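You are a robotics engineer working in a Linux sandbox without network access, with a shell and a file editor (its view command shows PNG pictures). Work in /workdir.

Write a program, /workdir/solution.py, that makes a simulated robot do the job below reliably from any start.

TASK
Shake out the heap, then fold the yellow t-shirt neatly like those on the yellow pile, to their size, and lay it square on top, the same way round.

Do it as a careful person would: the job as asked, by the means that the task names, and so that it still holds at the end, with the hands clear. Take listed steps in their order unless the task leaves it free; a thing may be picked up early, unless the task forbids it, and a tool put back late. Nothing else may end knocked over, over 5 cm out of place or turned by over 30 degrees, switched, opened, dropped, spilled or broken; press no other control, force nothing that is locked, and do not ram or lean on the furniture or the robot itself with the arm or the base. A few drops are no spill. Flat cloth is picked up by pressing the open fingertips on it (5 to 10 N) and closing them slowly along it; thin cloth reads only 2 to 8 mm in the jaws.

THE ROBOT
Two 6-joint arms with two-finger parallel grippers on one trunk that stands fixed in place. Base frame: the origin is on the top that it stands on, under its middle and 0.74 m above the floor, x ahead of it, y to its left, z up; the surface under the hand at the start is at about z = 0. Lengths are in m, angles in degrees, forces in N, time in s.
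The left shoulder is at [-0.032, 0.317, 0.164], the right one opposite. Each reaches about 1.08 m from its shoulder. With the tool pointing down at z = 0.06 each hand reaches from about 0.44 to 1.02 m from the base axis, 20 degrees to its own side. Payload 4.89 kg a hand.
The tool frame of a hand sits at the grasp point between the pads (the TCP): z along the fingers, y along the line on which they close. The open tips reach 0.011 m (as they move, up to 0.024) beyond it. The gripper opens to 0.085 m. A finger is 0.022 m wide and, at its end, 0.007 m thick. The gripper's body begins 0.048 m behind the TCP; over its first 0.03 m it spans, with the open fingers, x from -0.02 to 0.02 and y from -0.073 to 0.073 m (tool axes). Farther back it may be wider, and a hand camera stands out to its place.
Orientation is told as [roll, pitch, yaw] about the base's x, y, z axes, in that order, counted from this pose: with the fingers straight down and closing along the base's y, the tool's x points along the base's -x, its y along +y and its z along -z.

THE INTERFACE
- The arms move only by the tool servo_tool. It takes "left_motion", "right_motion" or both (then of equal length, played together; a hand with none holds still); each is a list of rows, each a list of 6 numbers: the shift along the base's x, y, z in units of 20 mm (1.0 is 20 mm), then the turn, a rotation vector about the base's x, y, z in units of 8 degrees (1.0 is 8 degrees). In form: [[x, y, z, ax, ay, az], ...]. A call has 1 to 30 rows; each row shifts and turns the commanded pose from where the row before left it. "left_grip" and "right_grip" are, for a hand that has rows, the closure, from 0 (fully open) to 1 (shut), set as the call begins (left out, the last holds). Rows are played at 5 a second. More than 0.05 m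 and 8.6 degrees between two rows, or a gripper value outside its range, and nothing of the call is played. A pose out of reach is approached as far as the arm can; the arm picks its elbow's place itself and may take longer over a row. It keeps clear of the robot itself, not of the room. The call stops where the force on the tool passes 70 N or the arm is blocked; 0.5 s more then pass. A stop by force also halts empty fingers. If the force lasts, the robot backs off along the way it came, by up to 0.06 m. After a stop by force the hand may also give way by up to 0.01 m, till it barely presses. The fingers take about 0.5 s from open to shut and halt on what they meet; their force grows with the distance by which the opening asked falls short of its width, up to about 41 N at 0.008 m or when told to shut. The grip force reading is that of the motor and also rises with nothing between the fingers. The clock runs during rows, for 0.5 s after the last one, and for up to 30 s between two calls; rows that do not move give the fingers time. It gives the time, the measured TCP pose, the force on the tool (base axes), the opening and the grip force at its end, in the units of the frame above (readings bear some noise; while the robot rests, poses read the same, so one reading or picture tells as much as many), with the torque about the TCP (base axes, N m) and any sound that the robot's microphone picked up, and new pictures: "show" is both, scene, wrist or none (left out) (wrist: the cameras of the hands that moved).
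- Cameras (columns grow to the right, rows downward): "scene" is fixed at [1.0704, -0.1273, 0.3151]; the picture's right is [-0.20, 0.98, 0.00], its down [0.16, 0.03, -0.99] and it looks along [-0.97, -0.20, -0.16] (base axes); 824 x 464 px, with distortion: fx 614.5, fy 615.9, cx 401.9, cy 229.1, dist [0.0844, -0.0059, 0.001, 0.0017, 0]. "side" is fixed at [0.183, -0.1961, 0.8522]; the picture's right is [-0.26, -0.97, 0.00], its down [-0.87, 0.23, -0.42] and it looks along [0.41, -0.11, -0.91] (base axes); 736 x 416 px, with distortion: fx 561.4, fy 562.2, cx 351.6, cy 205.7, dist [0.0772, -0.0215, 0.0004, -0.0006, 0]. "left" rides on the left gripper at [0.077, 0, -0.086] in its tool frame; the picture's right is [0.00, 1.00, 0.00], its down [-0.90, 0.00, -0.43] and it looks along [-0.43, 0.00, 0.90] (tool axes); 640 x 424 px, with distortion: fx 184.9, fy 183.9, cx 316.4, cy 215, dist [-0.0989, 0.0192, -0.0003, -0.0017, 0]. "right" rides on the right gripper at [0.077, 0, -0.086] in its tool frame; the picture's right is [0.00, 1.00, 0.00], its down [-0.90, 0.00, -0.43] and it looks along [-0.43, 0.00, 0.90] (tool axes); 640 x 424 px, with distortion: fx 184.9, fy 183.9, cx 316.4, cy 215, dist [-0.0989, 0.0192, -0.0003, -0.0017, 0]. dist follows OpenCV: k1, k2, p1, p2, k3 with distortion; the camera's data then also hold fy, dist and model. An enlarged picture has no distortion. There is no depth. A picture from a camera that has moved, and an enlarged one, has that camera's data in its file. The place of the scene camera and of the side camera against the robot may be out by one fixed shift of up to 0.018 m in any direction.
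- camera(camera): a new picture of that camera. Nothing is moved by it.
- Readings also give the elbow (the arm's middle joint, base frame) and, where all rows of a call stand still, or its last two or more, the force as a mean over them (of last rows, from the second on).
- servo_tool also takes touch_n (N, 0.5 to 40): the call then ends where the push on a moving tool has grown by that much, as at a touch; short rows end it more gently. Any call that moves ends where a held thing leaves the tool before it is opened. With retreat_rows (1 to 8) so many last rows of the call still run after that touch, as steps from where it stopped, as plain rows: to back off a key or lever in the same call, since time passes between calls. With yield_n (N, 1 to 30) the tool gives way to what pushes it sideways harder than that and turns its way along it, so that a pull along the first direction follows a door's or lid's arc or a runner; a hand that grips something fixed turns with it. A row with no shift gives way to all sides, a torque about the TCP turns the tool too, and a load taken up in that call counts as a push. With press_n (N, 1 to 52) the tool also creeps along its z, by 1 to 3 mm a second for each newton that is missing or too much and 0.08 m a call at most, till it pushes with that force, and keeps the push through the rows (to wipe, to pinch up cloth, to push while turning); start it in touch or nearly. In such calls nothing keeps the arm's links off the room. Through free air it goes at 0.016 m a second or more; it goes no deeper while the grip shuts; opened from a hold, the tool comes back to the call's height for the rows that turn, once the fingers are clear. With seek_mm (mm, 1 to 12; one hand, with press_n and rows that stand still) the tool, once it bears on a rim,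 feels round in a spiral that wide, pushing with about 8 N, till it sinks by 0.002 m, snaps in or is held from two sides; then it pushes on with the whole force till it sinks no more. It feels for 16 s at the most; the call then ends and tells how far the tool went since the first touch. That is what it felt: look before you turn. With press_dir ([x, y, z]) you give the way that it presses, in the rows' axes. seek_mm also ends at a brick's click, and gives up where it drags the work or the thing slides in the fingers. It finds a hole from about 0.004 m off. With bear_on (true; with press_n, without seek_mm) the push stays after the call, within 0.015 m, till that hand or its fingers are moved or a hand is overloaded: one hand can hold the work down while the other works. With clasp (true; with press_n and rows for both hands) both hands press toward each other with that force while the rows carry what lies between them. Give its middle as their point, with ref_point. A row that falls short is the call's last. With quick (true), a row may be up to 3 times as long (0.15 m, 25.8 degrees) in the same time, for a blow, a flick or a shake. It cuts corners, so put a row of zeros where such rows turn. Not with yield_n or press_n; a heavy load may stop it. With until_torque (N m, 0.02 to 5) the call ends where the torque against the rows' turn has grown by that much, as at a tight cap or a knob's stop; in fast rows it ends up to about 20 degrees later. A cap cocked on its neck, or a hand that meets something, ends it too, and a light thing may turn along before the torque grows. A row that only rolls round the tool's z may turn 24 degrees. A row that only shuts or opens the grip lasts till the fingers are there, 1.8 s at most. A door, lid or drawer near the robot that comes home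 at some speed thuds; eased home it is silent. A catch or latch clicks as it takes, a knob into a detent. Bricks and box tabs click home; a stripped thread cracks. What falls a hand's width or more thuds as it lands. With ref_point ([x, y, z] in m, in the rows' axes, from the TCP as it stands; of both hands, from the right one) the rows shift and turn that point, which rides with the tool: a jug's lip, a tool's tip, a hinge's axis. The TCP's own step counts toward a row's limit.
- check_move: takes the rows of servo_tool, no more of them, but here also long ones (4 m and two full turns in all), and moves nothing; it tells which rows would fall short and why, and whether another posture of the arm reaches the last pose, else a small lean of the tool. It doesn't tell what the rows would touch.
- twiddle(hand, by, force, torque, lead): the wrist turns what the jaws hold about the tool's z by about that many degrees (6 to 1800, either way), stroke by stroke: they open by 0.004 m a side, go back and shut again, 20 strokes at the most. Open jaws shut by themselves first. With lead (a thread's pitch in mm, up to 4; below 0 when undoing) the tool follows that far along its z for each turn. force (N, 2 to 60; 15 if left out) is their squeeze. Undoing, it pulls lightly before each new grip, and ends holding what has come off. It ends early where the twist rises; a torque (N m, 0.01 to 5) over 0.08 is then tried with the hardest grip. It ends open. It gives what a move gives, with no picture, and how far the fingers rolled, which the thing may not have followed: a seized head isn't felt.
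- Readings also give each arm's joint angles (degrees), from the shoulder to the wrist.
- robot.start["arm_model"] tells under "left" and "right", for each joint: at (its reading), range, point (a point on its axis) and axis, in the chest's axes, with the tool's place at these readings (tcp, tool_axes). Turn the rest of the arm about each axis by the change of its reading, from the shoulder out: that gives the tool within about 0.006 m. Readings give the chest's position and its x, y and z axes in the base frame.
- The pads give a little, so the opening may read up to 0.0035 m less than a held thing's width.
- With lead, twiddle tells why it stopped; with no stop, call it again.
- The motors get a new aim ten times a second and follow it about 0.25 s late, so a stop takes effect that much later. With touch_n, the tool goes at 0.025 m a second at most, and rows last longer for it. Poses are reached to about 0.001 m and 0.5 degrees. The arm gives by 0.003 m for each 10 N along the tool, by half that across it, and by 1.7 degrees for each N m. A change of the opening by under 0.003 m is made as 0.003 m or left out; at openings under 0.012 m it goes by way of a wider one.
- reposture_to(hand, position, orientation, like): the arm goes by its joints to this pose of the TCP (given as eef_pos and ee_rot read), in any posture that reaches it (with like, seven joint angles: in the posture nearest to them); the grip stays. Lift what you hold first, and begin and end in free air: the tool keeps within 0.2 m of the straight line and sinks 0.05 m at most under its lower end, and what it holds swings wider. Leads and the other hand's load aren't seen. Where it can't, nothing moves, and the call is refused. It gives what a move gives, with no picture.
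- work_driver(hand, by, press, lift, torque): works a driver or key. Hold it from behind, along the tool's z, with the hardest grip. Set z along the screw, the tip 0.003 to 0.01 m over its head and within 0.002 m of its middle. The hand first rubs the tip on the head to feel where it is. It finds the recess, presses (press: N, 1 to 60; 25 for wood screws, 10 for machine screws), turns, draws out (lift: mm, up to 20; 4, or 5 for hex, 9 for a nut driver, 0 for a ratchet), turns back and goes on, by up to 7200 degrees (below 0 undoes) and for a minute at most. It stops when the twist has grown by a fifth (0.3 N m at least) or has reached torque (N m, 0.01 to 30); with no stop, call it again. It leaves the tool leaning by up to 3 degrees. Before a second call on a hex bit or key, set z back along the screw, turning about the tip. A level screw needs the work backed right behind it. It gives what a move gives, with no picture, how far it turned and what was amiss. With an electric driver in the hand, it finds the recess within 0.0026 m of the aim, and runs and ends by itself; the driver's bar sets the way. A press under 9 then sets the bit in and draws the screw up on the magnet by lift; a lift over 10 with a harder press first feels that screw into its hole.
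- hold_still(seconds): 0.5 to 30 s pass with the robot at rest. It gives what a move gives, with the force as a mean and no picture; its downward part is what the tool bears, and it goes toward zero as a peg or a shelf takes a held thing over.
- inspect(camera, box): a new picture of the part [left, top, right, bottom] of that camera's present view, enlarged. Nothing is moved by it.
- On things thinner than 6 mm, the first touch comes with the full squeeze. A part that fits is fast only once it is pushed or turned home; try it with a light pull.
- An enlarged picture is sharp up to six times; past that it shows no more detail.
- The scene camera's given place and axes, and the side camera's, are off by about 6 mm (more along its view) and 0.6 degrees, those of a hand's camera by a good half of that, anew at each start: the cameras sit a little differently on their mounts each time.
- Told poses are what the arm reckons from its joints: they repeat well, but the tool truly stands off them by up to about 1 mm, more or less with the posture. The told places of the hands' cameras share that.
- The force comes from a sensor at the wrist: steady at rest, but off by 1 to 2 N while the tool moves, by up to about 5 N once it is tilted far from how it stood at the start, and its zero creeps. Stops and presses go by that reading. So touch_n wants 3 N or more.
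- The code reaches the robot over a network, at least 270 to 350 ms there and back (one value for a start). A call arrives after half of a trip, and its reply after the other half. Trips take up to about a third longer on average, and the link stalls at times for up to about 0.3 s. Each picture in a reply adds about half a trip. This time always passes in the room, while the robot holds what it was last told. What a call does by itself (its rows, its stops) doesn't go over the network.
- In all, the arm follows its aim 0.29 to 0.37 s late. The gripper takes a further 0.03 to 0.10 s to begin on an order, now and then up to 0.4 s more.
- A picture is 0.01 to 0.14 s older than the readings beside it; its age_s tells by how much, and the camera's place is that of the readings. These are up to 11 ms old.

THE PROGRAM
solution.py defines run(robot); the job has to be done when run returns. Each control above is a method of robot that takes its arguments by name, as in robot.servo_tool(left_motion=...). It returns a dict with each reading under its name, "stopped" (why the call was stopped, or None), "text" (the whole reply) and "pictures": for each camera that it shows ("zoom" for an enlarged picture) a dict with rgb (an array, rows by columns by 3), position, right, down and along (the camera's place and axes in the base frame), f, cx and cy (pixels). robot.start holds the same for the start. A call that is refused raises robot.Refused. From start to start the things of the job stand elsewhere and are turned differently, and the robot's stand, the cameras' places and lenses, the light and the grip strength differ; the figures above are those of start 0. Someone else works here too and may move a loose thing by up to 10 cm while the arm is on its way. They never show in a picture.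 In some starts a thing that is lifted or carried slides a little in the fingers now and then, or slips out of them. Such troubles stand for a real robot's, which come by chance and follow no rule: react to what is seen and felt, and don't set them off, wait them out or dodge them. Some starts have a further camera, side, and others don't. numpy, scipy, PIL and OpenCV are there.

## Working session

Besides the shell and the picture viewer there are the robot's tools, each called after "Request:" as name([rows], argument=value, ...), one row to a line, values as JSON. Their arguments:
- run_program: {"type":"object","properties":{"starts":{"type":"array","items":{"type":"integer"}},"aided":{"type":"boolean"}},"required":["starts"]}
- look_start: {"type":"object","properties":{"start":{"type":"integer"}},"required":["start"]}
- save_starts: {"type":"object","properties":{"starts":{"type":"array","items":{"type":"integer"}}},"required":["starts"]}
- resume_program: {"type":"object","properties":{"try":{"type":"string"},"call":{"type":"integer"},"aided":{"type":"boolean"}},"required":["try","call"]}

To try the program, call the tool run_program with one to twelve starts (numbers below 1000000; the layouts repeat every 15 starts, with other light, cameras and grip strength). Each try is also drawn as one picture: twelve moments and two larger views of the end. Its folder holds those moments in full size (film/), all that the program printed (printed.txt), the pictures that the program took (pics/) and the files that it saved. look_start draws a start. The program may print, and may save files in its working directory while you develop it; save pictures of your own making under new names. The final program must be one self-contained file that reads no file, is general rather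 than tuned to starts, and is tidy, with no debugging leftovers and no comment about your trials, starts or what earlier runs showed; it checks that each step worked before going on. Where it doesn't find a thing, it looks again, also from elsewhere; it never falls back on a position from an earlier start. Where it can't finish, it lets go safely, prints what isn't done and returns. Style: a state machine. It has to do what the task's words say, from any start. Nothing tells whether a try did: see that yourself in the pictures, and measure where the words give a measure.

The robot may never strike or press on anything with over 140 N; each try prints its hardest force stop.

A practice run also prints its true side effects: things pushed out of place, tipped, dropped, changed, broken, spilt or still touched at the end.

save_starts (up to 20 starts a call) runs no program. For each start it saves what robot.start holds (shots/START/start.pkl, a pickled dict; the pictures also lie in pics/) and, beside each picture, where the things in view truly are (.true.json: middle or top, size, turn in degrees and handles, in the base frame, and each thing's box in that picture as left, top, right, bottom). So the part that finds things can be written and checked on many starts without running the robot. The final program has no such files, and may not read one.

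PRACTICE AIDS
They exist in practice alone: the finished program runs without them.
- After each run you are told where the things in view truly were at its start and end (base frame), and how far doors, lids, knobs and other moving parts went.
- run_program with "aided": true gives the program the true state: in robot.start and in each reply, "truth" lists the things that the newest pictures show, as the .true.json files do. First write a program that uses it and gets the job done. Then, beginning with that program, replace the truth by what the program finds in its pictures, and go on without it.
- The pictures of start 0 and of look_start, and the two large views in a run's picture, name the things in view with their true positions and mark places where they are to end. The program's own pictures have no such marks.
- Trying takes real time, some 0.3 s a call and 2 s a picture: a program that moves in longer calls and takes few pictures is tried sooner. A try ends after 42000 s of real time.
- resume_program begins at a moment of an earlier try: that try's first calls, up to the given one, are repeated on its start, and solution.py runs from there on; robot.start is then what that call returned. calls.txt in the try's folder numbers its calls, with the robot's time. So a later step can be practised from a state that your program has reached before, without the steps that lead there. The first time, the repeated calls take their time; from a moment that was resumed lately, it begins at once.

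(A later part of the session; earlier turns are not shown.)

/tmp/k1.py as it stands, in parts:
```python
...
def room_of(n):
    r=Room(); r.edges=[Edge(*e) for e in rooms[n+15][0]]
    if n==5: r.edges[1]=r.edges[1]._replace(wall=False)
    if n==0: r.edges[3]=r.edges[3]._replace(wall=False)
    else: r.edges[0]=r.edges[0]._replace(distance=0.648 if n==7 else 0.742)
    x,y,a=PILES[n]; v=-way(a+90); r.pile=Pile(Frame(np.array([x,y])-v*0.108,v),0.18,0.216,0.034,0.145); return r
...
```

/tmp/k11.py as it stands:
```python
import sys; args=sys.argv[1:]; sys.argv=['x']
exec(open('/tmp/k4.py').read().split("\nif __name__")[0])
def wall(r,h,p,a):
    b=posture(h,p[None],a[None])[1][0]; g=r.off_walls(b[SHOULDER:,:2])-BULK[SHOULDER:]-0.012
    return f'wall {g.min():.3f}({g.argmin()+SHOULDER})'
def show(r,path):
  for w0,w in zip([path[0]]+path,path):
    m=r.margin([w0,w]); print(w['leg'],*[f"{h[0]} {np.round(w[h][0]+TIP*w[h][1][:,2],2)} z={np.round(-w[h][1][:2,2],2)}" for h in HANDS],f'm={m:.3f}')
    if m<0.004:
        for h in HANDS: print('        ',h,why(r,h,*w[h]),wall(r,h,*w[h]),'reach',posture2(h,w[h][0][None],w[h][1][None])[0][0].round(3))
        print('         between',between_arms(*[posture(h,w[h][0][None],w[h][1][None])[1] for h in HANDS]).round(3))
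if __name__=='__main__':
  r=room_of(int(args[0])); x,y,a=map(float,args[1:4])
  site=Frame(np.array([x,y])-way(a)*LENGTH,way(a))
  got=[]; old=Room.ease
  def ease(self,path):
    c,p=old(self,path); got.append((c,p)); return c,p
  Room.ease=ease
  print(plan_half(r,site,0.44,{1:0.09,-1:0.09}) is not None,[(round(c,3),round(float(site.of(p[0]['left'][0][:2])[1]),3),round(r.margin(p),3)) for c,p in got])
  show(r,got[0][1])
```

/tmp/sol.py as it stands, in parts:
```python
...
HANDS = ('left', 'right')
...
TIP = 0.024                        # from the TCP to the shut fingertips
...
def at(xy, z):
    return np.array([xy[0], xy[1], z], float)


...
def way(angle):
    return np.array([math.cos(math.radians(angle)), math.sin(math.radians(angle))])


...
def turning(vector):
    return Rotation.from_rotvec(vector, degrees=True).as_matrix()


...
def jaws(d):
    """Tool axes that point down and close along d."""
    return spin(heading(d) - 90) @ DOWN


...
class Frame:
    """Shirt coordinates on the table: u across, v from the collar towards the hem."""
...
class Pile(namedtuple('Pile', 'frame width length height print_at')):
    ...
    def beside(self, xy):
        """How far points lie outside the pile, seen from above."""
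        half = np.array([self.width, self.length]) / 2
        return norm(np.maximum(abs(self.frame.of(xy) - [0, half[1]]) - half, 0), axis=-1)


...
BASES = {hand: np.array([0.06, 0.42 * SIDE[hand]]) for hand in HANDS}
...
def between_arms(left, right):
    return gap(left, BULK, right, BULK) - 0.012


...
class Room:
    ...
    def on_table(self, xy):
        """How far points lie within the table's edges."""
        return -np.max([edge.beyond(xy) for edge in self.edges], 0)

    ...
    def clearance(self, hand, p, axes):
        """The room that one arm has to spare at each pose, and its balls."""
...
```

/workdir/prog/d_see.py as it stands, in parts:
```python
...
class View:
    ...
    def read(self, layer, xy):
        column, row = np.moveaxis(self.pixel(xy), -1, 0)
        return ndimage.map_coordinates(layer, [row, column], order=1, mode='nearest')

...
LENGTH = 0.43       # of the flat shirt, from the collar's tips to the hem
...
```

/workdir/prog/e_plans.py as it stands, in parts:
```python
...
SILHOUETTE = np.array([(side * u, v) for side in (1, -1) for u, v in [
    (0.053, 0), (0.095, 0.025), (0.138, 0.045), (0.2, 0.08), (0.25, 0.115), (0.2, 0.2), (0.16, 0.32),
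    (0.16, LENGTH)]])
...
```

View /workdir/view/a26.png

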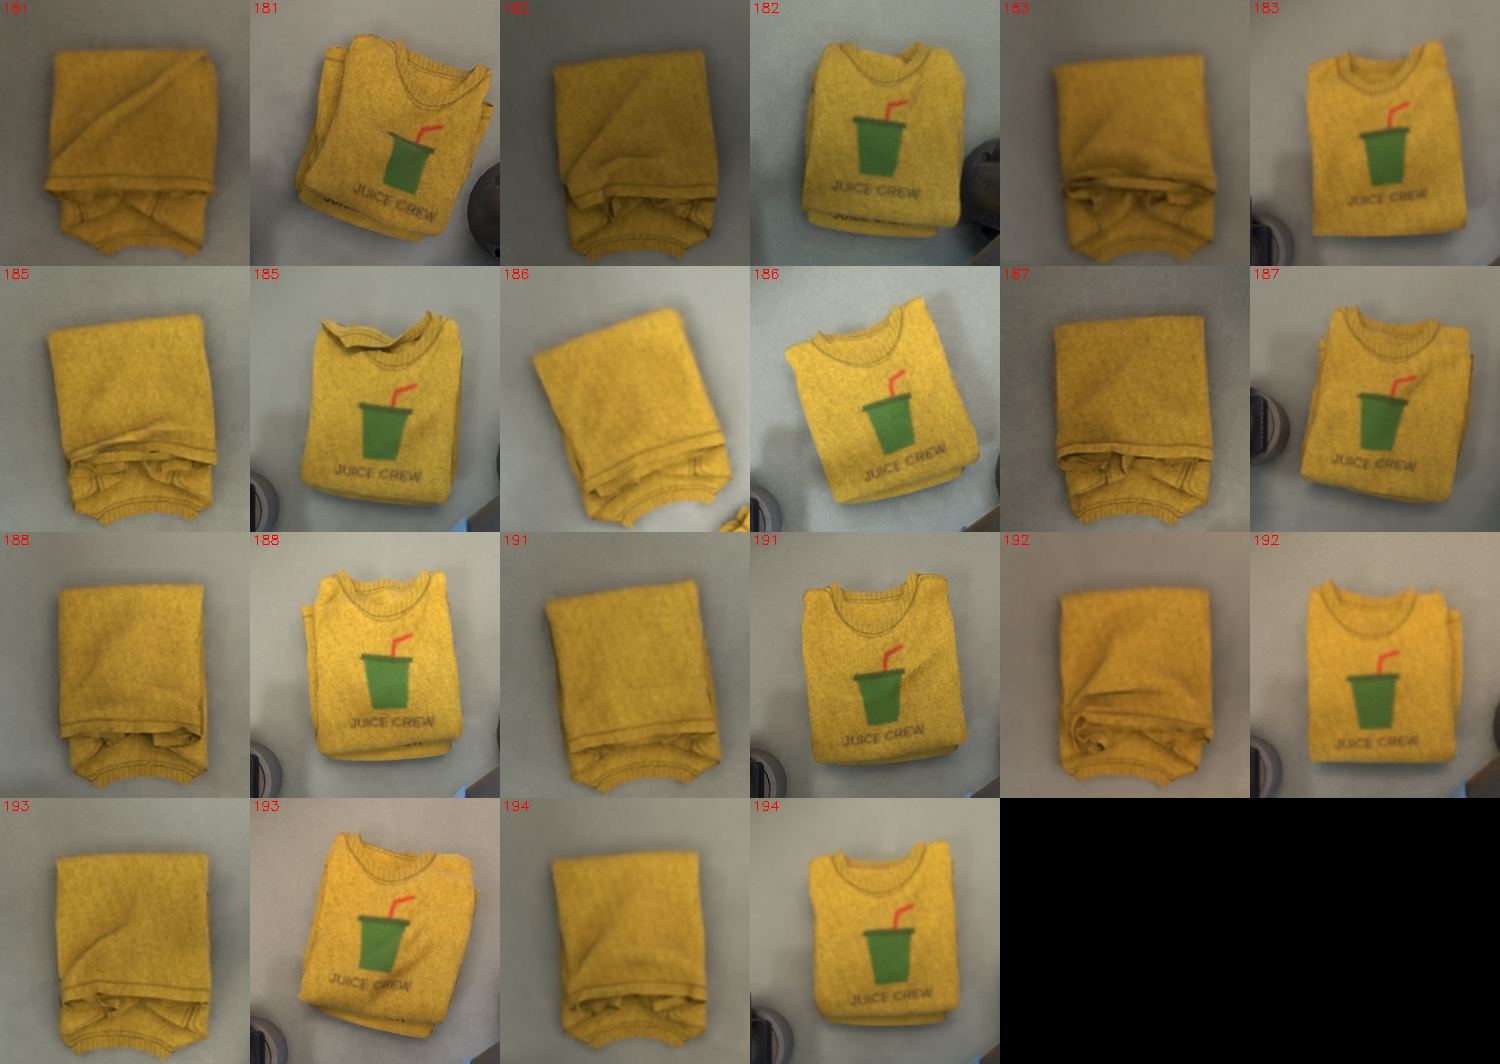

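View /workdir/runs/026_start191/film.png

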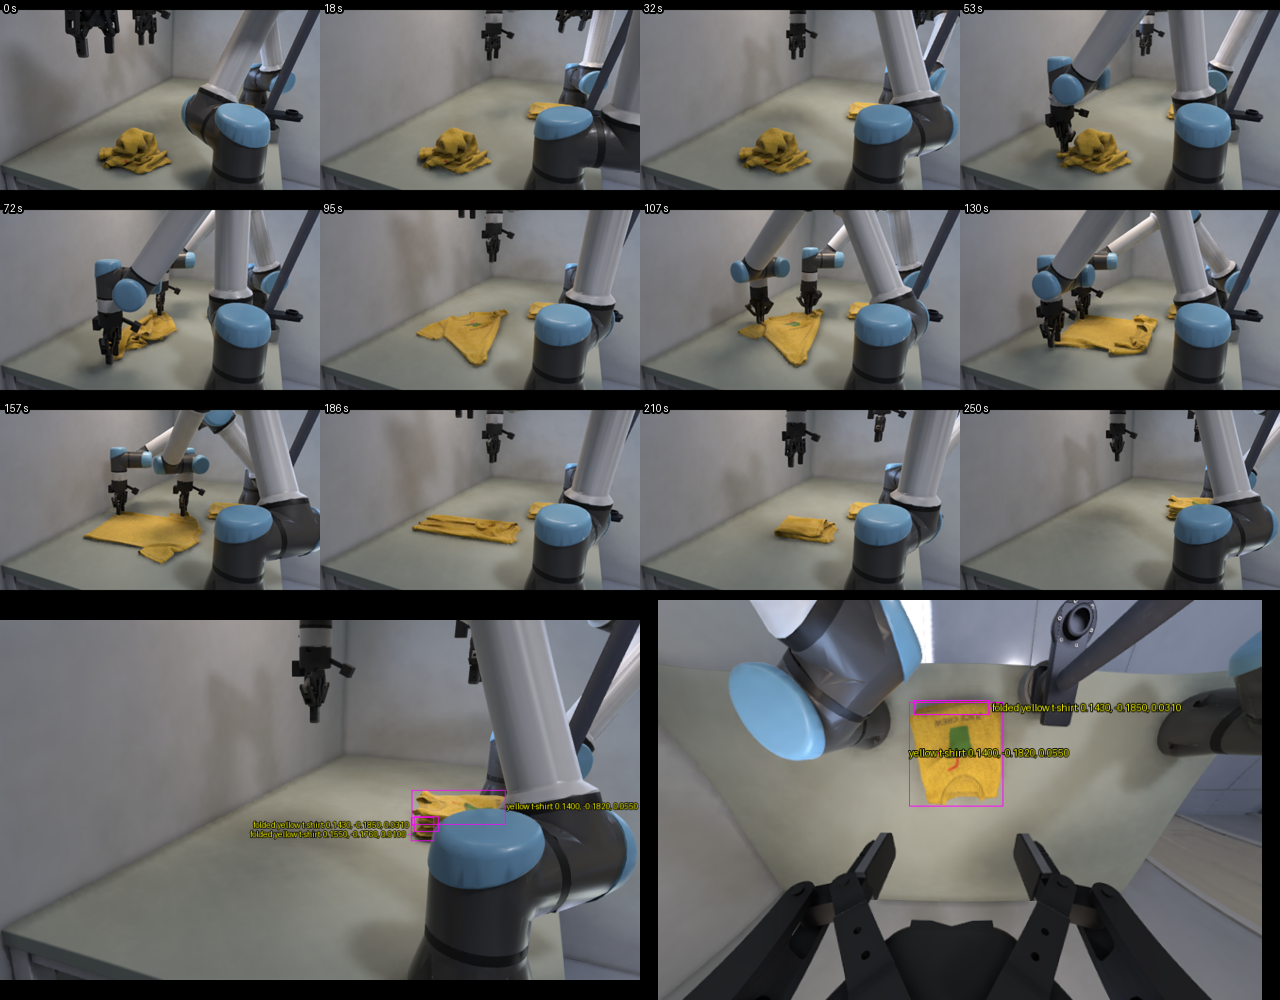

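```bash
cd /workdir; ls runs/026_start191/ runs/026_start191/film; for s in 188 193; do echo == $s; awk '/^== CHECK/{f=1} f' runs/026_start$s/log.txt | grep -v "folded yellow" | cut -c1-200 | grep -v TRUTH; done; awk '/^== STACK/{f=1} f' runs/026_start181/log.txt | grep -v TRUTH | head -20 | cut -c1-200;  awk '/^== STACK/{f=1} f' runs/026_start185/log.txt | grep -v TRUTH | head -20 | cut -c1-200
```

```text
runs/026_start191/:
calls.txt
film
film.png
log.txt
pics
printed.txt
solution.py

runs/026_start191/film:
00_0s.png
01_18s.png
02_32s.png
03_53s.png
04_72s.png
05_95s.png
06_107s.png
07_130s.png
08_157s.png
09_186s.png
10_210s.png
11_250s.png
== 188
== CHECK 222.4
#81 t=225.9  l=[0.5,-0.099,0.278] [0,0,0] w=0.0 F=[0,1,1] r=[0.144,-0.188,0.362] [0,0,0] w=0.0851 F=[0,0,1]
#82 inspect
   check [-0.0058, -0.0156, 0.0033, -0.0019] -0.0068 0.1191 0.1438 0.9017 1.185
== SHAKE 225.9
#83 t=227.9  l=[0.5,-0.099,0.278] [0,0,0] w=0.0 F=[0,1,1] r=[0.144,-0.188,0.362] [0,0,0] w=0.0851 F=[0,0,0]
#84 inspect
#85 t=240.9  l=[0.341,0.173,0.224] [0,0,-20] w=0.0471 F=[0,0,0] r=[0.2,-0.8,0.278] [0,0,0] w=0.0851 F=[1,0,1]
#86 t=244.4  l=[0.08,-0.188,0.089] [0,0,-88] w=0.0471 F=[0,0,1] r=[0.2,-0.8,0.278] [0,0,0] w=0.0851 F=[1,0,1]
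#87 t=246.1  l=[0.08,-0.188,0.085] [0,0,-88] w=0.0471 F=[0,0,1] r=[0.2,-0.8,0.278] [0,0,0] w=0.0851 F=[1,0,1]
#88 t=247.7  l=[0.08,-0.188,0.081] [0,0,-88] w=0.0476 F=[0,0,2] r=[0.2,-0.8,0.278] [0,0,0] w=0.0851 F=[1,0,1]
#89 t=249.3  l=[0.08,-0.188,0.078] [0,0,-88] w=0.0476 F=[0,0,2] r=[0.2,-0.8,0.278] [0,0,0] w=0.0851 F=[1,-1,1]
#90 t=250.9  l=[0.08,-0.188,0.075] [0,0,-88] w=0.0476 F=[0,0,2] r=[0.2,-0.8,0.278] [0,0,0] w=0.0851 F=[1,-1,1]
#91 t=252.5  l=[0.08,-0.188,0.073] [0,0,-88] w=0.0476 F=[0,1,4] r=[0.2,-0.8,0.278] [0,0,0] w=0.0851 F=[1,0,1]
#92 t=258.6  l=[0.08,-0.188,0.072] [0,0,-88] w=0.0064 F=[-1,1,7] r=[0.2,-0.8,0.278] [0,0,0] w=0.0851 F=[1,0,1]
#93 t=265.0  l=[0.449,-0.134,0.551] [16,14,-176] w=0.0048 F=[-2,-1,2] r=[0.2,-0.801,0.278] [0,0,0] w=0.0851 F=[0,0,1]
#94 t=267.6  l=[0.449,-0.134,0.551] [16,14,-176] w=0.0048 F=[-1,0,2] r=[0.2,-0.801,0.278] [0,0,0] w=0.0851 F=[0,0,1]
#95 t=273.7  l=[0.437,0.308,0.032] [-30,0,-178] w=0.0048 F=[0,-3,9] r=[0.2,-0.801,0.278] [0,0,0] w=0.0851 F=[0,1,1]
#96 t=276.6  l=[0.437,0.291,0.085] [-30,0,-178] w=0.0315 F=[1,0,1] r=[0.2,-0.801,0.278] [0,0,0] w=0.0851 F=[0,1,1]
== SPREAD 276.6
#97 t=282.3  l=[0.44,0.121,0.454] [0,0,0] w=0.0851 F=[0,1,1] r=[0.2,-0.801,0.278] [0,0,0] w=0.0851 F=[0,1,1]
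#98 inspect
line [0.391, 0.1102] [0.515, 0.3502] 0.2701
== SHAKE 282.3
#99 t=288.8  l=[0.418,0.101,0.28] [0,0,0] w=0.0851 F=[0,1,1] r=[0.144,-0.187,0.362] [0,0,0] w=0.0851 F=[1,0,1]
#100 inspect
pile again (array([ 0.1346, -0.1864]), -178.0, 0.18, 0.217)
#101 t=292.8  l=[0.428,0.234,0.455] [0,0,0] w=0.0851 F=[0,0,0] r=[0.419,-0.101,0.277] [0,0,0] w=0.0851 F=[1,0,0]
== 193
== CHECK 207.1
#80 t=210.7  l=[0.497,-0.1,0.279] [0,0,0] w=0.0 F=[0,0,1] r=[0.152,-0.189,0.363] [0,0,0] w=0.0853 F=[1,-1,-1]
#81 inspect
   check [-0.0043, -0.0132, 0.0062, -0.0024] 0.0077 0.1146 0.1464 0.9261 1.1533
== SHAKE 210.7
#82 t=212.5  l=[0.497,-0.1,0.279] [0,0,0] w=0.0 F=[0,0,0] r=[0.152,-0.189,0.363] [0,0,0] w=0.0853 F=[1,0,0]
#83 inspect
#84 t=221.5  l=[0.335,0.167,0.222] [0,0,18] w=0.0467 F=[0,0,0] r=[0.198,-0.802,0.279] [0,0,0] w=0.0853 F=[0,0,0]
#85 t=224.7  l=[0.088,-0.173,0.09] [0,0,75] w=0.0467 F=[0,0,1] r=[0.199,-0.802,0.279] [0,0,0] w=0.0853 F=[0,1,0]
#86 t=226.3  l=[0.088,-0.173,0.085] [0,0,75] w=0.0467 F=[0,0,1] r=[0.199,-0.802,0.279] [0,0,0] w=0.0853 F=[0,1,0]
#87 t=227.9  l=[0.088,-0.173,0.081] [0,0,75] w=0.0467 F=[0,0,1] r=[0.199,-0.802,0.279] [0,0,0] w=0.0853 F=[0,1,0]
#88 t=229.5  l=[0.088,-0.173,0.077] [0,0,75] w=0.0467 F=[0,0,1] r=[0.199,-0.802,0.279] [0,0,0] w=0.0853 F=[0,0,1]
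#89 t=231.1  l=[0.088,-0.174,0.074] [0,0,75] w=0.0467 F=[0,0,2] r=[0.199,-0.802,0.279] [0,0,0] w=0.0853 F=[0,0,0]
#90 t=232.8  l=[0.088,-0.173,0.072] [0,0,75] w=0.0467 F=[0,0,4] r=[0.199,-0.802,0.279] [0,0,0] w=0.0853 F=[0,1,1]
#91 t=238.8  l=[0.089,-0.173,0.071] [0,0,75] w=0.0067 F=[0,0,8] r=[0.199,-0.802,0.279] [0,0,0] w=0.0853 F=[0,0,1]
#92 t=246.5  l=[0.41,0.213,0.554] [0,0,8] w=0.0053 F=[-1,0,0] r=[0.199,-0.802,0.279] [0,0,0] w=0.0853 F=[0,0,1]
#93 t=248.2  l=[0.474,0.29,0.554] [0,0,-5] w=0.0047 F=[0,0,0] r=[0.199,-0.802,0.279] [0,0,0] w=0.0853 F=[0,0,1]
#94 t=250.6  l=[0.474,0.289,0.554] [1,0,-5] w=0.0047 F=[0,0,0] r=[0.199,-0.802,0.279] [0,0,0] w=0.0853 F=[0,0,0]
#95 t=256.4  l=[0.438,-0.168,0.036] [1,0,-5] w=0.0053 F=[0,1,5] r=[0.199,-0.802,0.279] [0,0,0] w=0.0853 F=[0,1,0]
#96 t=258.8  l=[0.437,-0.168,0.094] [0,0,-5] w=0.032 F=[0,0,0] r=[0.199,-0.802,0.279] [0,0,0] w=0.0853 F=[0,0,0]
== SPREAD 258.8
#97 t=261.7  l=[0.449,0.031,0.455] [0,0,-1] w=0.0853 F=[0,0,1] r=[0.199,-0.802,0.279] [0,0,0] w=0.0853 F=[0,0,0]
#98 inspect
line [0.463, -0.1924] [0.379, 0.0176] 0.2262
== SHAKE 261.7
#99 t=267.2  l=[0.419,0.102,0.28] [0,0,-1] w=0.0853 F=[0,0,0] r=[0.151,-0.19,0.363] [0,0,0] w=0.0853 F=[1,0,0]
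#100 inspect
pile again (array([ 0.1443, -0.187 ]), 165.5, 0.182, 0.219)
#101 t=270.2  l=[0.419,0.102,0.28] [0,0,-1] w=0.0853 F=[0,0,0] r=[0.441,-0.084,0.453] [0,0,0] w=0.0853 F=[1,0,0]
#102 inspect
#103 t=274.4  l=[0.509,-0.001,0.026] [0,0,-45] w=0.0475 F=[-1,1,8] r=[0.418,-0.482,0.28] [0,0,0] w=0.0853 F=[1,0,1]
#104 t=276.1  l=[0.508,-0.002,0.028] [0,0,-45] w=0.0032 F=[1,0,7] r=[0.418,-0.482,0.28] [0,0,0] w=0.0853 F=[1,0,1]
#105 t=280.1  l=[0.474,0.29,0.555] [0,0,-5] w=0.0032 F=[0,0,0] r=[0.418,-0.482,0.28] [0,0,0] w=0.0853 F=[1,0,1]
#106 t=282.6  l=[0.475,0.29,0.554] [0,0,-5] w=0.0032 F=[0,1,0] r=[0.418,-0.483,0.28] [0,0,0] w=0.0853 F=[1,0,1]
#107 t=286.6  l=[0.438,-0.168,0.035] [0,0,-5] w=0.0032 F=[0,0,1] r=[0.418,-0.483,0.28] [0,0,0] w=0.0853 F=[1,0,0]
#108 t=288.6  l=[0.439,-0.169,0.095] [0,0,-5] w=0.032 F=[0,0,0] r=[0.418,-0.483,0.28] [0,0,0] w=0.0853 F=[1,0,0]
== SPREAD 288.6
#109 t=291.4  l=[0.45,0.03,0.456] [0,0,0] w=0.0853 F=[0,0,0] r=[0.418,-0.483,0.28] [0,0,0] w=0.0853 F=[1,0,1]
== STACK 172.3
#67 t=178.2  l=[0.34,0.033,0.453] [0,0,0] w=0.0851 F=[1,0,0] r=[0.419,-0.101,0.278] [0,0,0] w=0.032 F=[0,0,0]
#68 inspect
   collar 0.0023 [0.0183, 0.0151] 4.1201
   packet 0.2477 [0.173, 0.199, 0.199, 0.199, 0.194] 0.8841
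#69 t=182.7  l=[0.42,0.1,0.279] [0,0,0] w=0.0851 F=[0,0,0] r=[0.21,-0.142,0.355] [-13,7,-3] w=0.0851 F=[0,1,0]
#70 inspect
pile again (array([ 0.1538, -0.2234]), 161.0, 0.187, 0.222)
#71 t=191.1  l=[0.308,0.119,0.025] [10,0,-92] w=0.0669 F=[0,0,5] r=[0.3,-0.03,0.023] [-10,0,87] w=0.0675 F=[-1,0,6]
#72 t=194.4  l=[0.309,0.118,0.029] [10,0,-93] w=0.0093 F=[1,0,10] r=[0.302,-0.03,0.03] [-11,0,88] w=0.0096 F=[2,0,11]
#73 t=196.8  l=[0.42,0.115,0.114] [0,0,-92] w=0.0083 F=[0,0,-1] r=[0.414,-0.036,0.113] [0,0,88] w=0.009 F=[-1,1,-1]
   left behind 1 0.0 1.0
   left behind 1 0.0 0.0
   left behind -1 0.0 0.0
   left behind -1 0.0 1.0
#74 t=203.5  l=[0.066,-0.109,0.277] [-15,0,-109] w=0.008 F=[1,-1,0] r=[0.01,-0.25,0.278] [0,0,71] w=0.009 F=[1,1,0]
#75 t=208.2  l=[0.248,-0.165,0.09] [-46,-11,-98] w=0.008 F=[0,-1,0] r=[0.198,-0.309,0.09] [46,11,81] w=0.009 F=[-1,4,-1]
#76 t=211.3  l=[0.32,-0.189,0.135] [-46,-11,-98] w=0.032 F=[2,-1,0] r=[0.27,-0.334,0.135] [46,11,82] w=0.0317 F=[-1,2,-1]
#77 t=215.9  l=[0.272,-0.166,0.137] [-33,-26,-93] w=0.0 F=[1,-1,0] r=[0.222,-0.311,0.137] [33,26,87] w=0.0 F=[-1,2,-1]
== CHECK 215.9
== STACK 167.7
#69 t=173.7  l=[0.328,0.096,0.453] [0,0,0] w=0.0848 F=[0,-1,0] r=[0.419,-0.101,0.279] [0,0,0] w=0.0316 F=[0,1,0]
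#70 inspect
   collar 0.0017 [0.0113, 0.0132] 2.7398
   packet 0.2447 [0.171, 0.183, 0.186, 0.186, 0.186] 0.9234
#71 t=176.8  l=[0.42,0.099,0.279] [0,0,0] w=0.0848 F=[0,0,0] r=[0.128,-0.191,0.363] [0,0,0] w=0.0853 F=[0,1,0]
#72 inspect
pile again (array([ 0.1188, -0.1902]), 173.7, 0.183, 0.22)
#73 t=185.1  l=[0.285,0.158,0.024] [10,0,-84] w=0.0668 F=[-2,0,7] r=[0.298,0.019,0.025] [-10,0,96] w=0.0672 F=[-2,1,7]
#74 t=188.7  l=[0.286,0.158,0.03] [11,0,-84] w=0.0092 F=[2,-3,10] r=[0.299,0.019,0.03] [-10,0,96] w=0.0088 F=[0,1,10]
#75 t=191.2  l=[0.396,0.172,0.113] [0,0,-84] w=0.0092 F=[0,-1,0] r=[0.412,0.03,0.113] [0,0,96] w=0.0084 F=[0,2,0]
   left behind 1 0.0 1.0
   left behind 1 0.0 0.0
   left behind -1 0.0 0.0
   left behind -1 0.0 1.0
#76 t=198.6  l=[0.008,-0.108,0.274] [-15,0,-96] w=0.0088 F=[-1,-1,0] r=[-0.014,-0.25,0.275] [0,0,83] w=0.0084 F=[1,2,0]
#77 t=203.4  l=[0.194,-0.123,0.091] [-46,-10,-86] w=0.0088 F=[-3,-1,1] r=[0.179,-0.265,0.091] [46,11,94] w=0.008 F=[0,1,1]
#78 t=206.7  l=[0.27,-0.131,0.136] [-46,-10,-86] w=0.0316 F=[-2,1,1] r=[0.254,-0.274,0.137] [46,11,94] w=0.0321 F=[0,-1,0]
#79 t=211.3  l=[0.22,-0.126,0.139] [-31,-13,-89] w=0.0 F=[-1,0,1] r=[0.204,-0.268,0.14] [31,13,91] w=0.0 F=[0,0,0]
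== CHECK 211.3
```

```bash
cd /workdir; python - <<'EOF'
from PIL import Image; import glob, numpy as np
ims=[]
for s in (185,186,187,191,192,194):
    f=sorted(glob.glob(f'runs/026_start{s}/film/*.png'))[-1]; im=Image.open(f).convert('RGB'); a=np.array(im).astype(int)
    m=(a[...,0]-a[...,2]>70)&(a[...,1]-a[...,2]>45); ys,xs=np.nonzero(m); print(s,im.size,len(xs))
    if len(xs)<10: cx,cy=im.size[0]//2,im.size[1]//2
    else: cx,cy=int(np.median(xs)),int(np.median(ys))
    ims.append(im.crop((cx-90,cy-60,cx+90,cy+60)).resize((540,360),Image.LANCZOS))
o=Image.new('RGB',(1620,720))
for i,im in enumerate(ims): o.paste(im,(i%3*540,i//3*360))
o.save('view/b26.png')
EOF
```

```text
185 (640, 400) 995
186 (640, 400) 16
187 (640, 400) 722
191 (640, 400) 1432
192 (640, 400) 2208
194 (640, 400) 2854
```

View /workdir/view/b26.png

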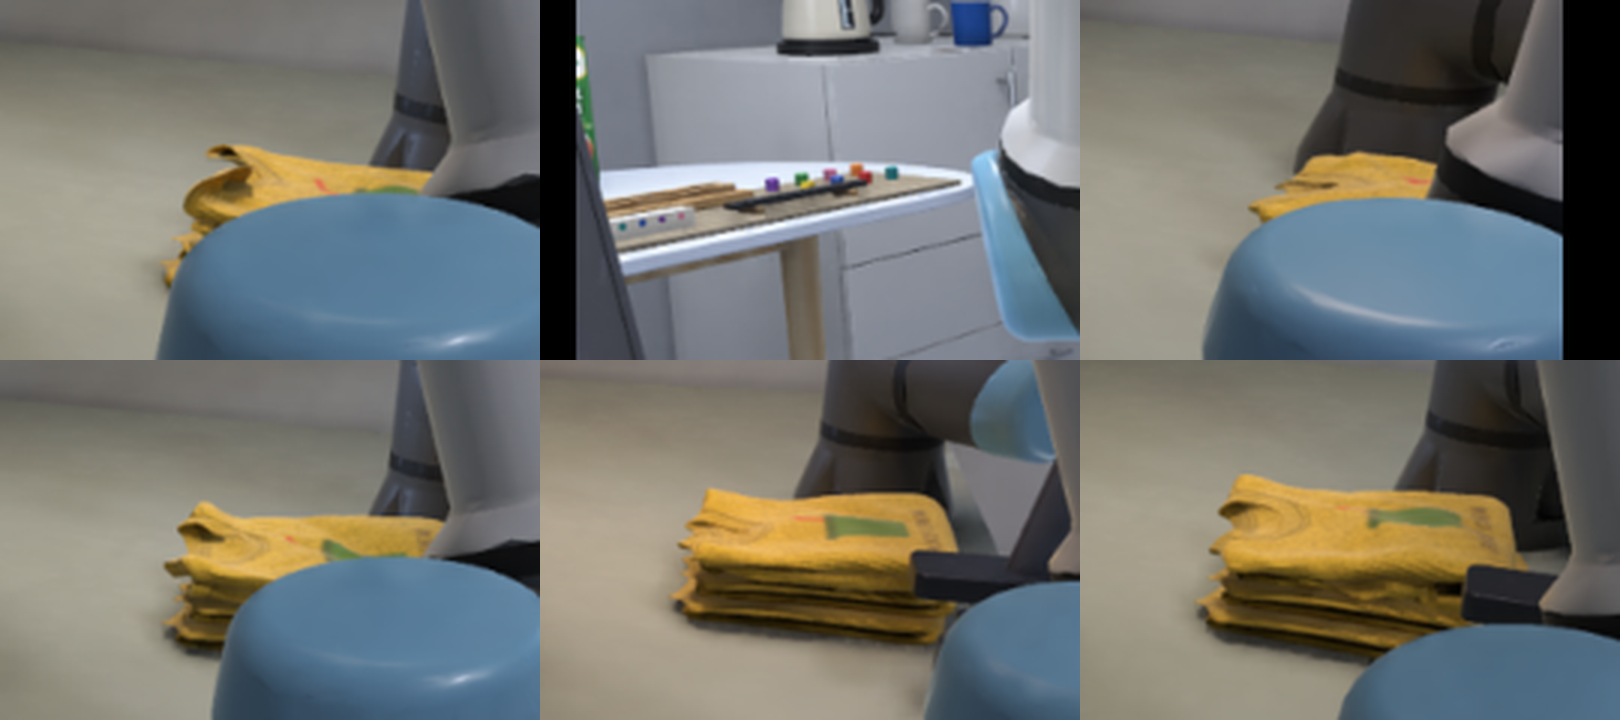

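```bash
cd /workdir; cat > /tmp/r6.py <<'EOF'
import sys; ARGS=sys.argv[1:]; sys.argv=['x']
exec(open('/tmp/k11.py').read().split("\nif __name__")[0])
r=room_of(0); r.edges[2]=r.edges[2]._replace(distance=0.404)
LL=np.arange(-45,46,15); PL=turning(np.array([[0,b,0] for b in LL],float)); N=len(LL)
def pinch_margin(points,ds,lim,z=0.006):
    sp={};bl={}
    for h,xy,d in zip(HANDS,points,ds):
        A=np.concatenate([jaws(s*d)@PL for s in (1,-1)]); P=at(xy,z)-TIP*A[:,:,2]
        sp[h],bl[h]=r.clearance(h,P,A); sp[h][np.tile(abs(LL)>lim,2)]=-1
    i,j=np.mgrid[0:2*N,0:2*N].reshape(2,-1); ok=(sp['left'][i]>-0.03)&(sp['right'][j]>-0.03); i,j=i[ok],j[ok]
    if not len(i): return (-1,)
    m=np.minimum(np.minimum(sp['left'][i],sp['right'][j]),between_arms(bl['left'][i],bl['right'][j]))
    k=m.argmax(); a,b=i[k],j[k]
    return (round(float(m[k]),3),int(LL[a%N]),int(LL[b%N]))
for splay in (30,45,60,90):
  print('splay',splay)
  for ang in range(-198,-107,10):
    middles=np.mgrid[0.1:0.8:0.02,-0.6:0.6:0.02].reshape(2,-1).T
    origins=middles-way(ang)*LENGTH/2
    xy=origins[:,None]+Frame((0,0),way(ang))(*SILHOUETTE.T)
    posts=np.min([norm(xy-post,axis=-1) for post in [(0,0),*BASES.values()]],0)
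    spare=np.min([3*(r.on_table(xy)-np.where(SILHOUETTE[:,1]<LENGTH,0.025,0.065)),(r.pile.beside(xy)-0.025)/2,posts-0.1],(0,2))
    out=[]
    for o in origins[spare>=0]:
        if o[0]<0.48: continue
        f=Frame(o,way(ang)); u=np.array([0.068,-0.068]); pts=f(u,0.43)
        out.append((pinch_margin(pts,[way(ang-splay),way(ang+splay)],int(ARGS[0])),o.round(3).tolist()))
    out.sort(reverse=True); print('  ',ang,len(out),sum(o[0][0]>0.003 for o in out),out[:2])
EOF
python /tmp/r6.py 30 > /tmp/o1.txt & python /tmp/r6.py 45 > /tmp/o2.txt; wait; cat /tmp/o1.txt /tmp/o2.txt
```

```text
splay 30
   -198 7 0 [((-0.027, 30, -30), [0.644, -0.366]), ((-1,), [0.644, -0.386])]
   -188 15 0 [((-1,), [0.653, -0.33]), ((-1,), [0.633, -0.31])]
   -178 32 0 [((-0.012, -30, -30), [0.655, -0.272]), ((-1,), [0.635, -0.252])]
   -168 54 0 [((-0.009, -30, -30), [0.63, -0.175]), ((-0.012, -30, -30), [0.65, -0.195])]
   -158 49 0 [((-0.015, -30, 30), [0.619, -0.139]), ((-0.017, -30, 30), [0.639, -0.159])]
   -148 41 0 [((-0.02, -30, -30), [0.482, -0.166]), ((-0.029, -30, -30), [0.502, -0.146])]
   -138 22 0 [((-0.022, -30, -30), [0.6, -0.096]), ((-0.03, -30, -30), [0.58, -0.116])]
   -128 18 0 [((-0.019, 15, -30), [0.592, -0.091]), ((-0.021, 15, -30), [0.592, -0.111])]
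   -118 9 0 [((-0.013, 15, -30), [0.521, -0.03]), ((-0.018, 15, -30), [0.541, -0.05])]
   -108 4 0 [((-0.009, 0, 15), [0.506, -0.036]), ((-0.017, 0, 15), [0.486, -0.016])]
splay 45
   -198 7 0 [((-1,), [0.644, -0.366]), ((-1,), [0.644, -0.386])]
   -188 15 0 [((-0.016, -30, -30), [0.653, -0.33]), ((-1,), [0.633, -0.31])]
   -178 32 0 [((-0.022, -30, -15), [0.655, -0.272]), ((-0.023, -30, -30), [0.635, -0.252])]
   -168 54 0 [((-0.01, -30, 30), [0.65, -0.215]), ((-0.012, -30, 30), [0.65, -0.195])]
   -158 49 0 [((-0.005, -30, 30), [0.619, -0.139]), ((-0.006, -30, 30), [0.639, -0.159])]
   -148 41 0 [((-0.024, -30, -30), [0.622, -0.126]), ((-0.025, -30, -30), [0.582, -0.086])]
   -138 22 0 [((-0.025, 30, -30), [0.6, -0.096]), ((-0.032, 15, -30), [0.6, -0.116])]
   -128 18 0 [((-0.006, 30, -30), [0.592, -0.091]), ((-0.018, 30, -30), [0.572, -0.071])]
   -118 9 0 [((-0.023, -30, -30), [0.541, -0.05]), ((-0.025, 15, -30), [0.521, -0.03])]
   -108 4 0 [((-0.005, 0, -30), [0.506, -0.036]), ((-0.015, 0, 15), [0.486, -0.016])]
splay 60
   -198 7 0 [((-0.01, 30, -30), [0.644, -0.386]), ((-0.017, 15, -30), [0.644, -0.366])]
   -188 15 0 [((-0.02, 30, -30), [0.633, -0.31]), ((-0.026, 30, -30), [0.653, -0.33])]
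   -178 32 0 [((-0.021, -30, -30), [0.615, -0.292]), ((-0.022, -30, 30), [0.655, -0.272])]
   -168 54 2 [((0.007, -30, 30), [0.65, -0.195]), ((0.005, -30, 30), [0.65, -0.215])]
   -158 49 2 [((0.009, -30, 30), [0.639, -0.159]), ((0.008, -30, 30), [0.619, -0.139])]
   -148 41 0 [((-0.005, -30, -30), [0.622, -0.126]), ((-0.01, -30, 30), [0.602, -0.106])]
   -138 22 0 [((-0.001, 30, -30), [0.6, -0.096]), ((-0.004, 30, -30), [0.6, -0.116])]
   -128 18 4 [((0.024, 30, -30), [0.592, -0.091]), ((0.018, 30, -30), [0.572, -0.071])]
   -118 9 2 [((0.013, 30, -30), [0.541, -0.05]), ((0.013, 30, -30), [0.521, -0.03])]
   -108 4 2 [((0.012, -30, -30), [0.506, -0.036]), ((0.009, -30, -30), [0.486, -0.016])]
splay 90
   -198 7 0 [((-0.015, -30, 30), [0.644, -0.366]), ((-0.02, -15, 30), [0.644, -0.386])]
   -188 15 0 [((-0.01, 0, 30), [0.653, -0.33]), ((-0.016, -30, -30), [0.633, -0.35])]
   -178 32 0 [((-0.01, -15, 30), [0.655, -0.272]), ((-0.011, -15, -30), [0.635, -0.292])]
   -168 54 0 [((-0.003, 0, -30), [0.65, -0.195]), ((-0.006, 0, -30), [0.63, -0.175])]
   -158 49 0 [((-0.01, -15, -30), [0.619, -0.139]), ((-0.01, -15, -30), [0.599, -0.119])]
   -148 41 0 [((-0.01, -30, -15), [0.622, -0.126]), ((-0.01, -30, -15), [0.622, -0.146])]
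   -138 22 0 [((-0.01, 30, -15), [0.6, -0.116]), ((-0.01, -30, 0), [0.6, -0.096])]
   -128 18 0 [((-0.001, 30, 0), [0.592, -0.091]), ((-0.001, 30, 0), [0.592, -0.111])]
   -118 9 0 [((0.001, 30, 15), [0.541, -0.07]), ((-0.001, 30, 15), [0.541, -0.05])]
   -108 4 3 [((0.014, 30, 30), [0.506, -0.036]), ((0.012, 30, 15), [0.486, -0.016])]
splay 30
   -198 7 6 [((0.021, -30, 45), [0.644, -0.366]), ((0.021, -30, 45), [0.644, -0.386])]
   -188 15 3 [((0.018, -45, 45), [0.613, -0.29]), ((0.011, -45, -45), [0.633, -0.31])]
   -178 32 0 [((-0.007, 45, 45), [0.595, -0.212]), ((-0.012, 45, -30), [0.655, -0.272])]
   -168 54 0 [((0.002, -45, 45), [0.65, -0.215]), ((-0.003, -45, 45), [0.65, -0.195])]
   -158 49 2 [((0.014, -45, 45), [0.619, -0.139]), ((0.005, -45, 45), [0.639, -0.159])]
   -148 41 0 [((-0.008, -45, -30), [0.482, -0.186]), ((-0.01, -45, 30), [0.582, -0.086])]
   -138 22 0 [((-0.022, -30, -30), [0.6, -0.096]), ((-0.03, -30, -30), [0.58, -0.116])]
   -128 18 0 [((-0.019, 15, -30), [0.592, -0.091]), ((-0.021, 15, -30), [0.592, -0.111])]
   -118 9 0 [((-0.013, 15, -30), [0.521, -0.03]), ((-0.018, 15, -30), [0.541, -0.05])]
   -108 4 0 [((-0.009, 0, 15), [0.506, -0.036]), ((-0.015, -15, -45), [0.486, -0.016])]
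splay 45
   -198 7 3 [((0.017, 45, 45), [0.644, -0.366]), ((0.017, 45, 45), [0.624, -0.366])]
   -188 15 0 [((-0.007, 30, 45), [0.613, -0.29]), ((-0.016, 45, -30), [0.653, -0.33])]
   -178 32 0 [((-0.011, 45, 45), [0.655, -0.272]), ((-0.017, -45, -45), [0.595, -0.332])]
   -168 54 4 [((0.02, -30, 45), [0.65, -0.195]), ((0.02, -45, 45), [0.65, -0.215])]
   -158 49 5 [((0.02, -45, 45), [0.619, -0.139]), ((0.02, -45, 45), [0.599, -0.119])]
   -148 41 0 [((-0.002, -45, 45), [0.582, -0.086]), ((-0.004, -45, 45), [0.622, -0.126])]
   -138 22 0 [((-0.006, 45, 45), [0.6, -0.096]), ((-0.014, 45, -45), [0.6, -0.116])]
   -128 18 0 [((0.003, 45, -45), [0.592, -0.091]), ((-0.005, 45, 45), [0.592, -0.111])]
   -118 9 0 [((-0.01, -45, 45), [0.541, -0.05]), ((-0.019, -45, 45), [0.521, -0.03])]
   -108 4 0 [((-0.005, 0, -30), [0.506, -0.036]), ((-0.015, 0, 15), [0.486, -0.016])]
splay 60
   -198 7 0 [((-0.007, 15, 45), [0.604, -0.346]), ((-0.01, 30, -30), [0.644, -0.386])]
   -188 15 0 [((-0.015, 45, 45), [0.653, -0.33]), ((-0.02, 30, -30), [0.633, -0.31])]
   -178 32 1 [((0.015, -45, 45), [0.655, -0.272]), ((-0.005, -45, 45), [0.635, -0.292])]
   -168 54 8 [((0.033, -30, 45), [0.65, -0.195]), ((0.025, -30, 45), [0.63, -0.175])]
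   -158 49 11 [((0.02, -45, 45), [0.619, -0.139]), ((0.02, -45, 45), [0.599, -0.119])]
   -148 41 4 [((0.018, -45, 45), [0.622, -0.126]), ((0.014, -45, 45), [0.602, -0.106])]
   -138 22 3 [((0.018, 45, 45), [0.6, -0.096]), ((0.014, 45, -45), [0.6, -0.116])]
   -128 18 10 [((0.047, 45, 45), [0.592, -0.091]), ((0.044, 45, 45), [0.592, -0.111])]
   -118 9 5 [((0.02, -45, -45), [0.541, -0.05]), ((0.02, -45, -45), [0.541, -0.07])]
   -108 4 4 [((0.02, -45, -45), [0.506, -0.036]), ((0.02, -45, -45), [0.486, -0.016])]
splay 90
   -198 7 2 [((0.016, -15, 45), [0.644, -0.366]), ((0.012, 0, 45), [0.644, -0.386])]
   -188 15 2 [((0.007, 0, 45), [0.653, -0.33]), ((0.005, 0, 45), [0.633, -0.31])]
   -178 32 0 [((-0.001, -15, 45), [0.655, -0.272]), ((-0.001, -15, 45), [0.635, -0.252])]
   -168 54 2 [((0.012, 0, 45), [0.57, -0.115]), ((0.007, 0, 45), [0.59, -0.135])]
   -158 49 0 [((-0.001, -15, 45), [0.599, -0.119]), ((-0.001, -15, 45), [0.579, -0.099])]
   -148 41 0 [((-0.001, -15, -45), [0.582, -0.086]), ((-0.002, -15, -45), [0.602, -0.106])]
   -138 22 1 [((0.004, -45, 0), [0.6, -0.096]), ((0.002, -45, 0), [0.6, -0.116])]
   -128 18 7 [((0.012, 45, 0), [0.592, -0.091]), ((0.012, 45, 0), [0.592, -0.111])]
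   -118 9 6 [((0.012, 45, 0), [0.541, -0.05]), ((0.012, 45, 0), [0.541, -0.07])]
   -108 4 4 [((0.027, 45, 15), [0.506, -0.036]), ((0.021, 45, 15), [0.486, -0.016])]
```

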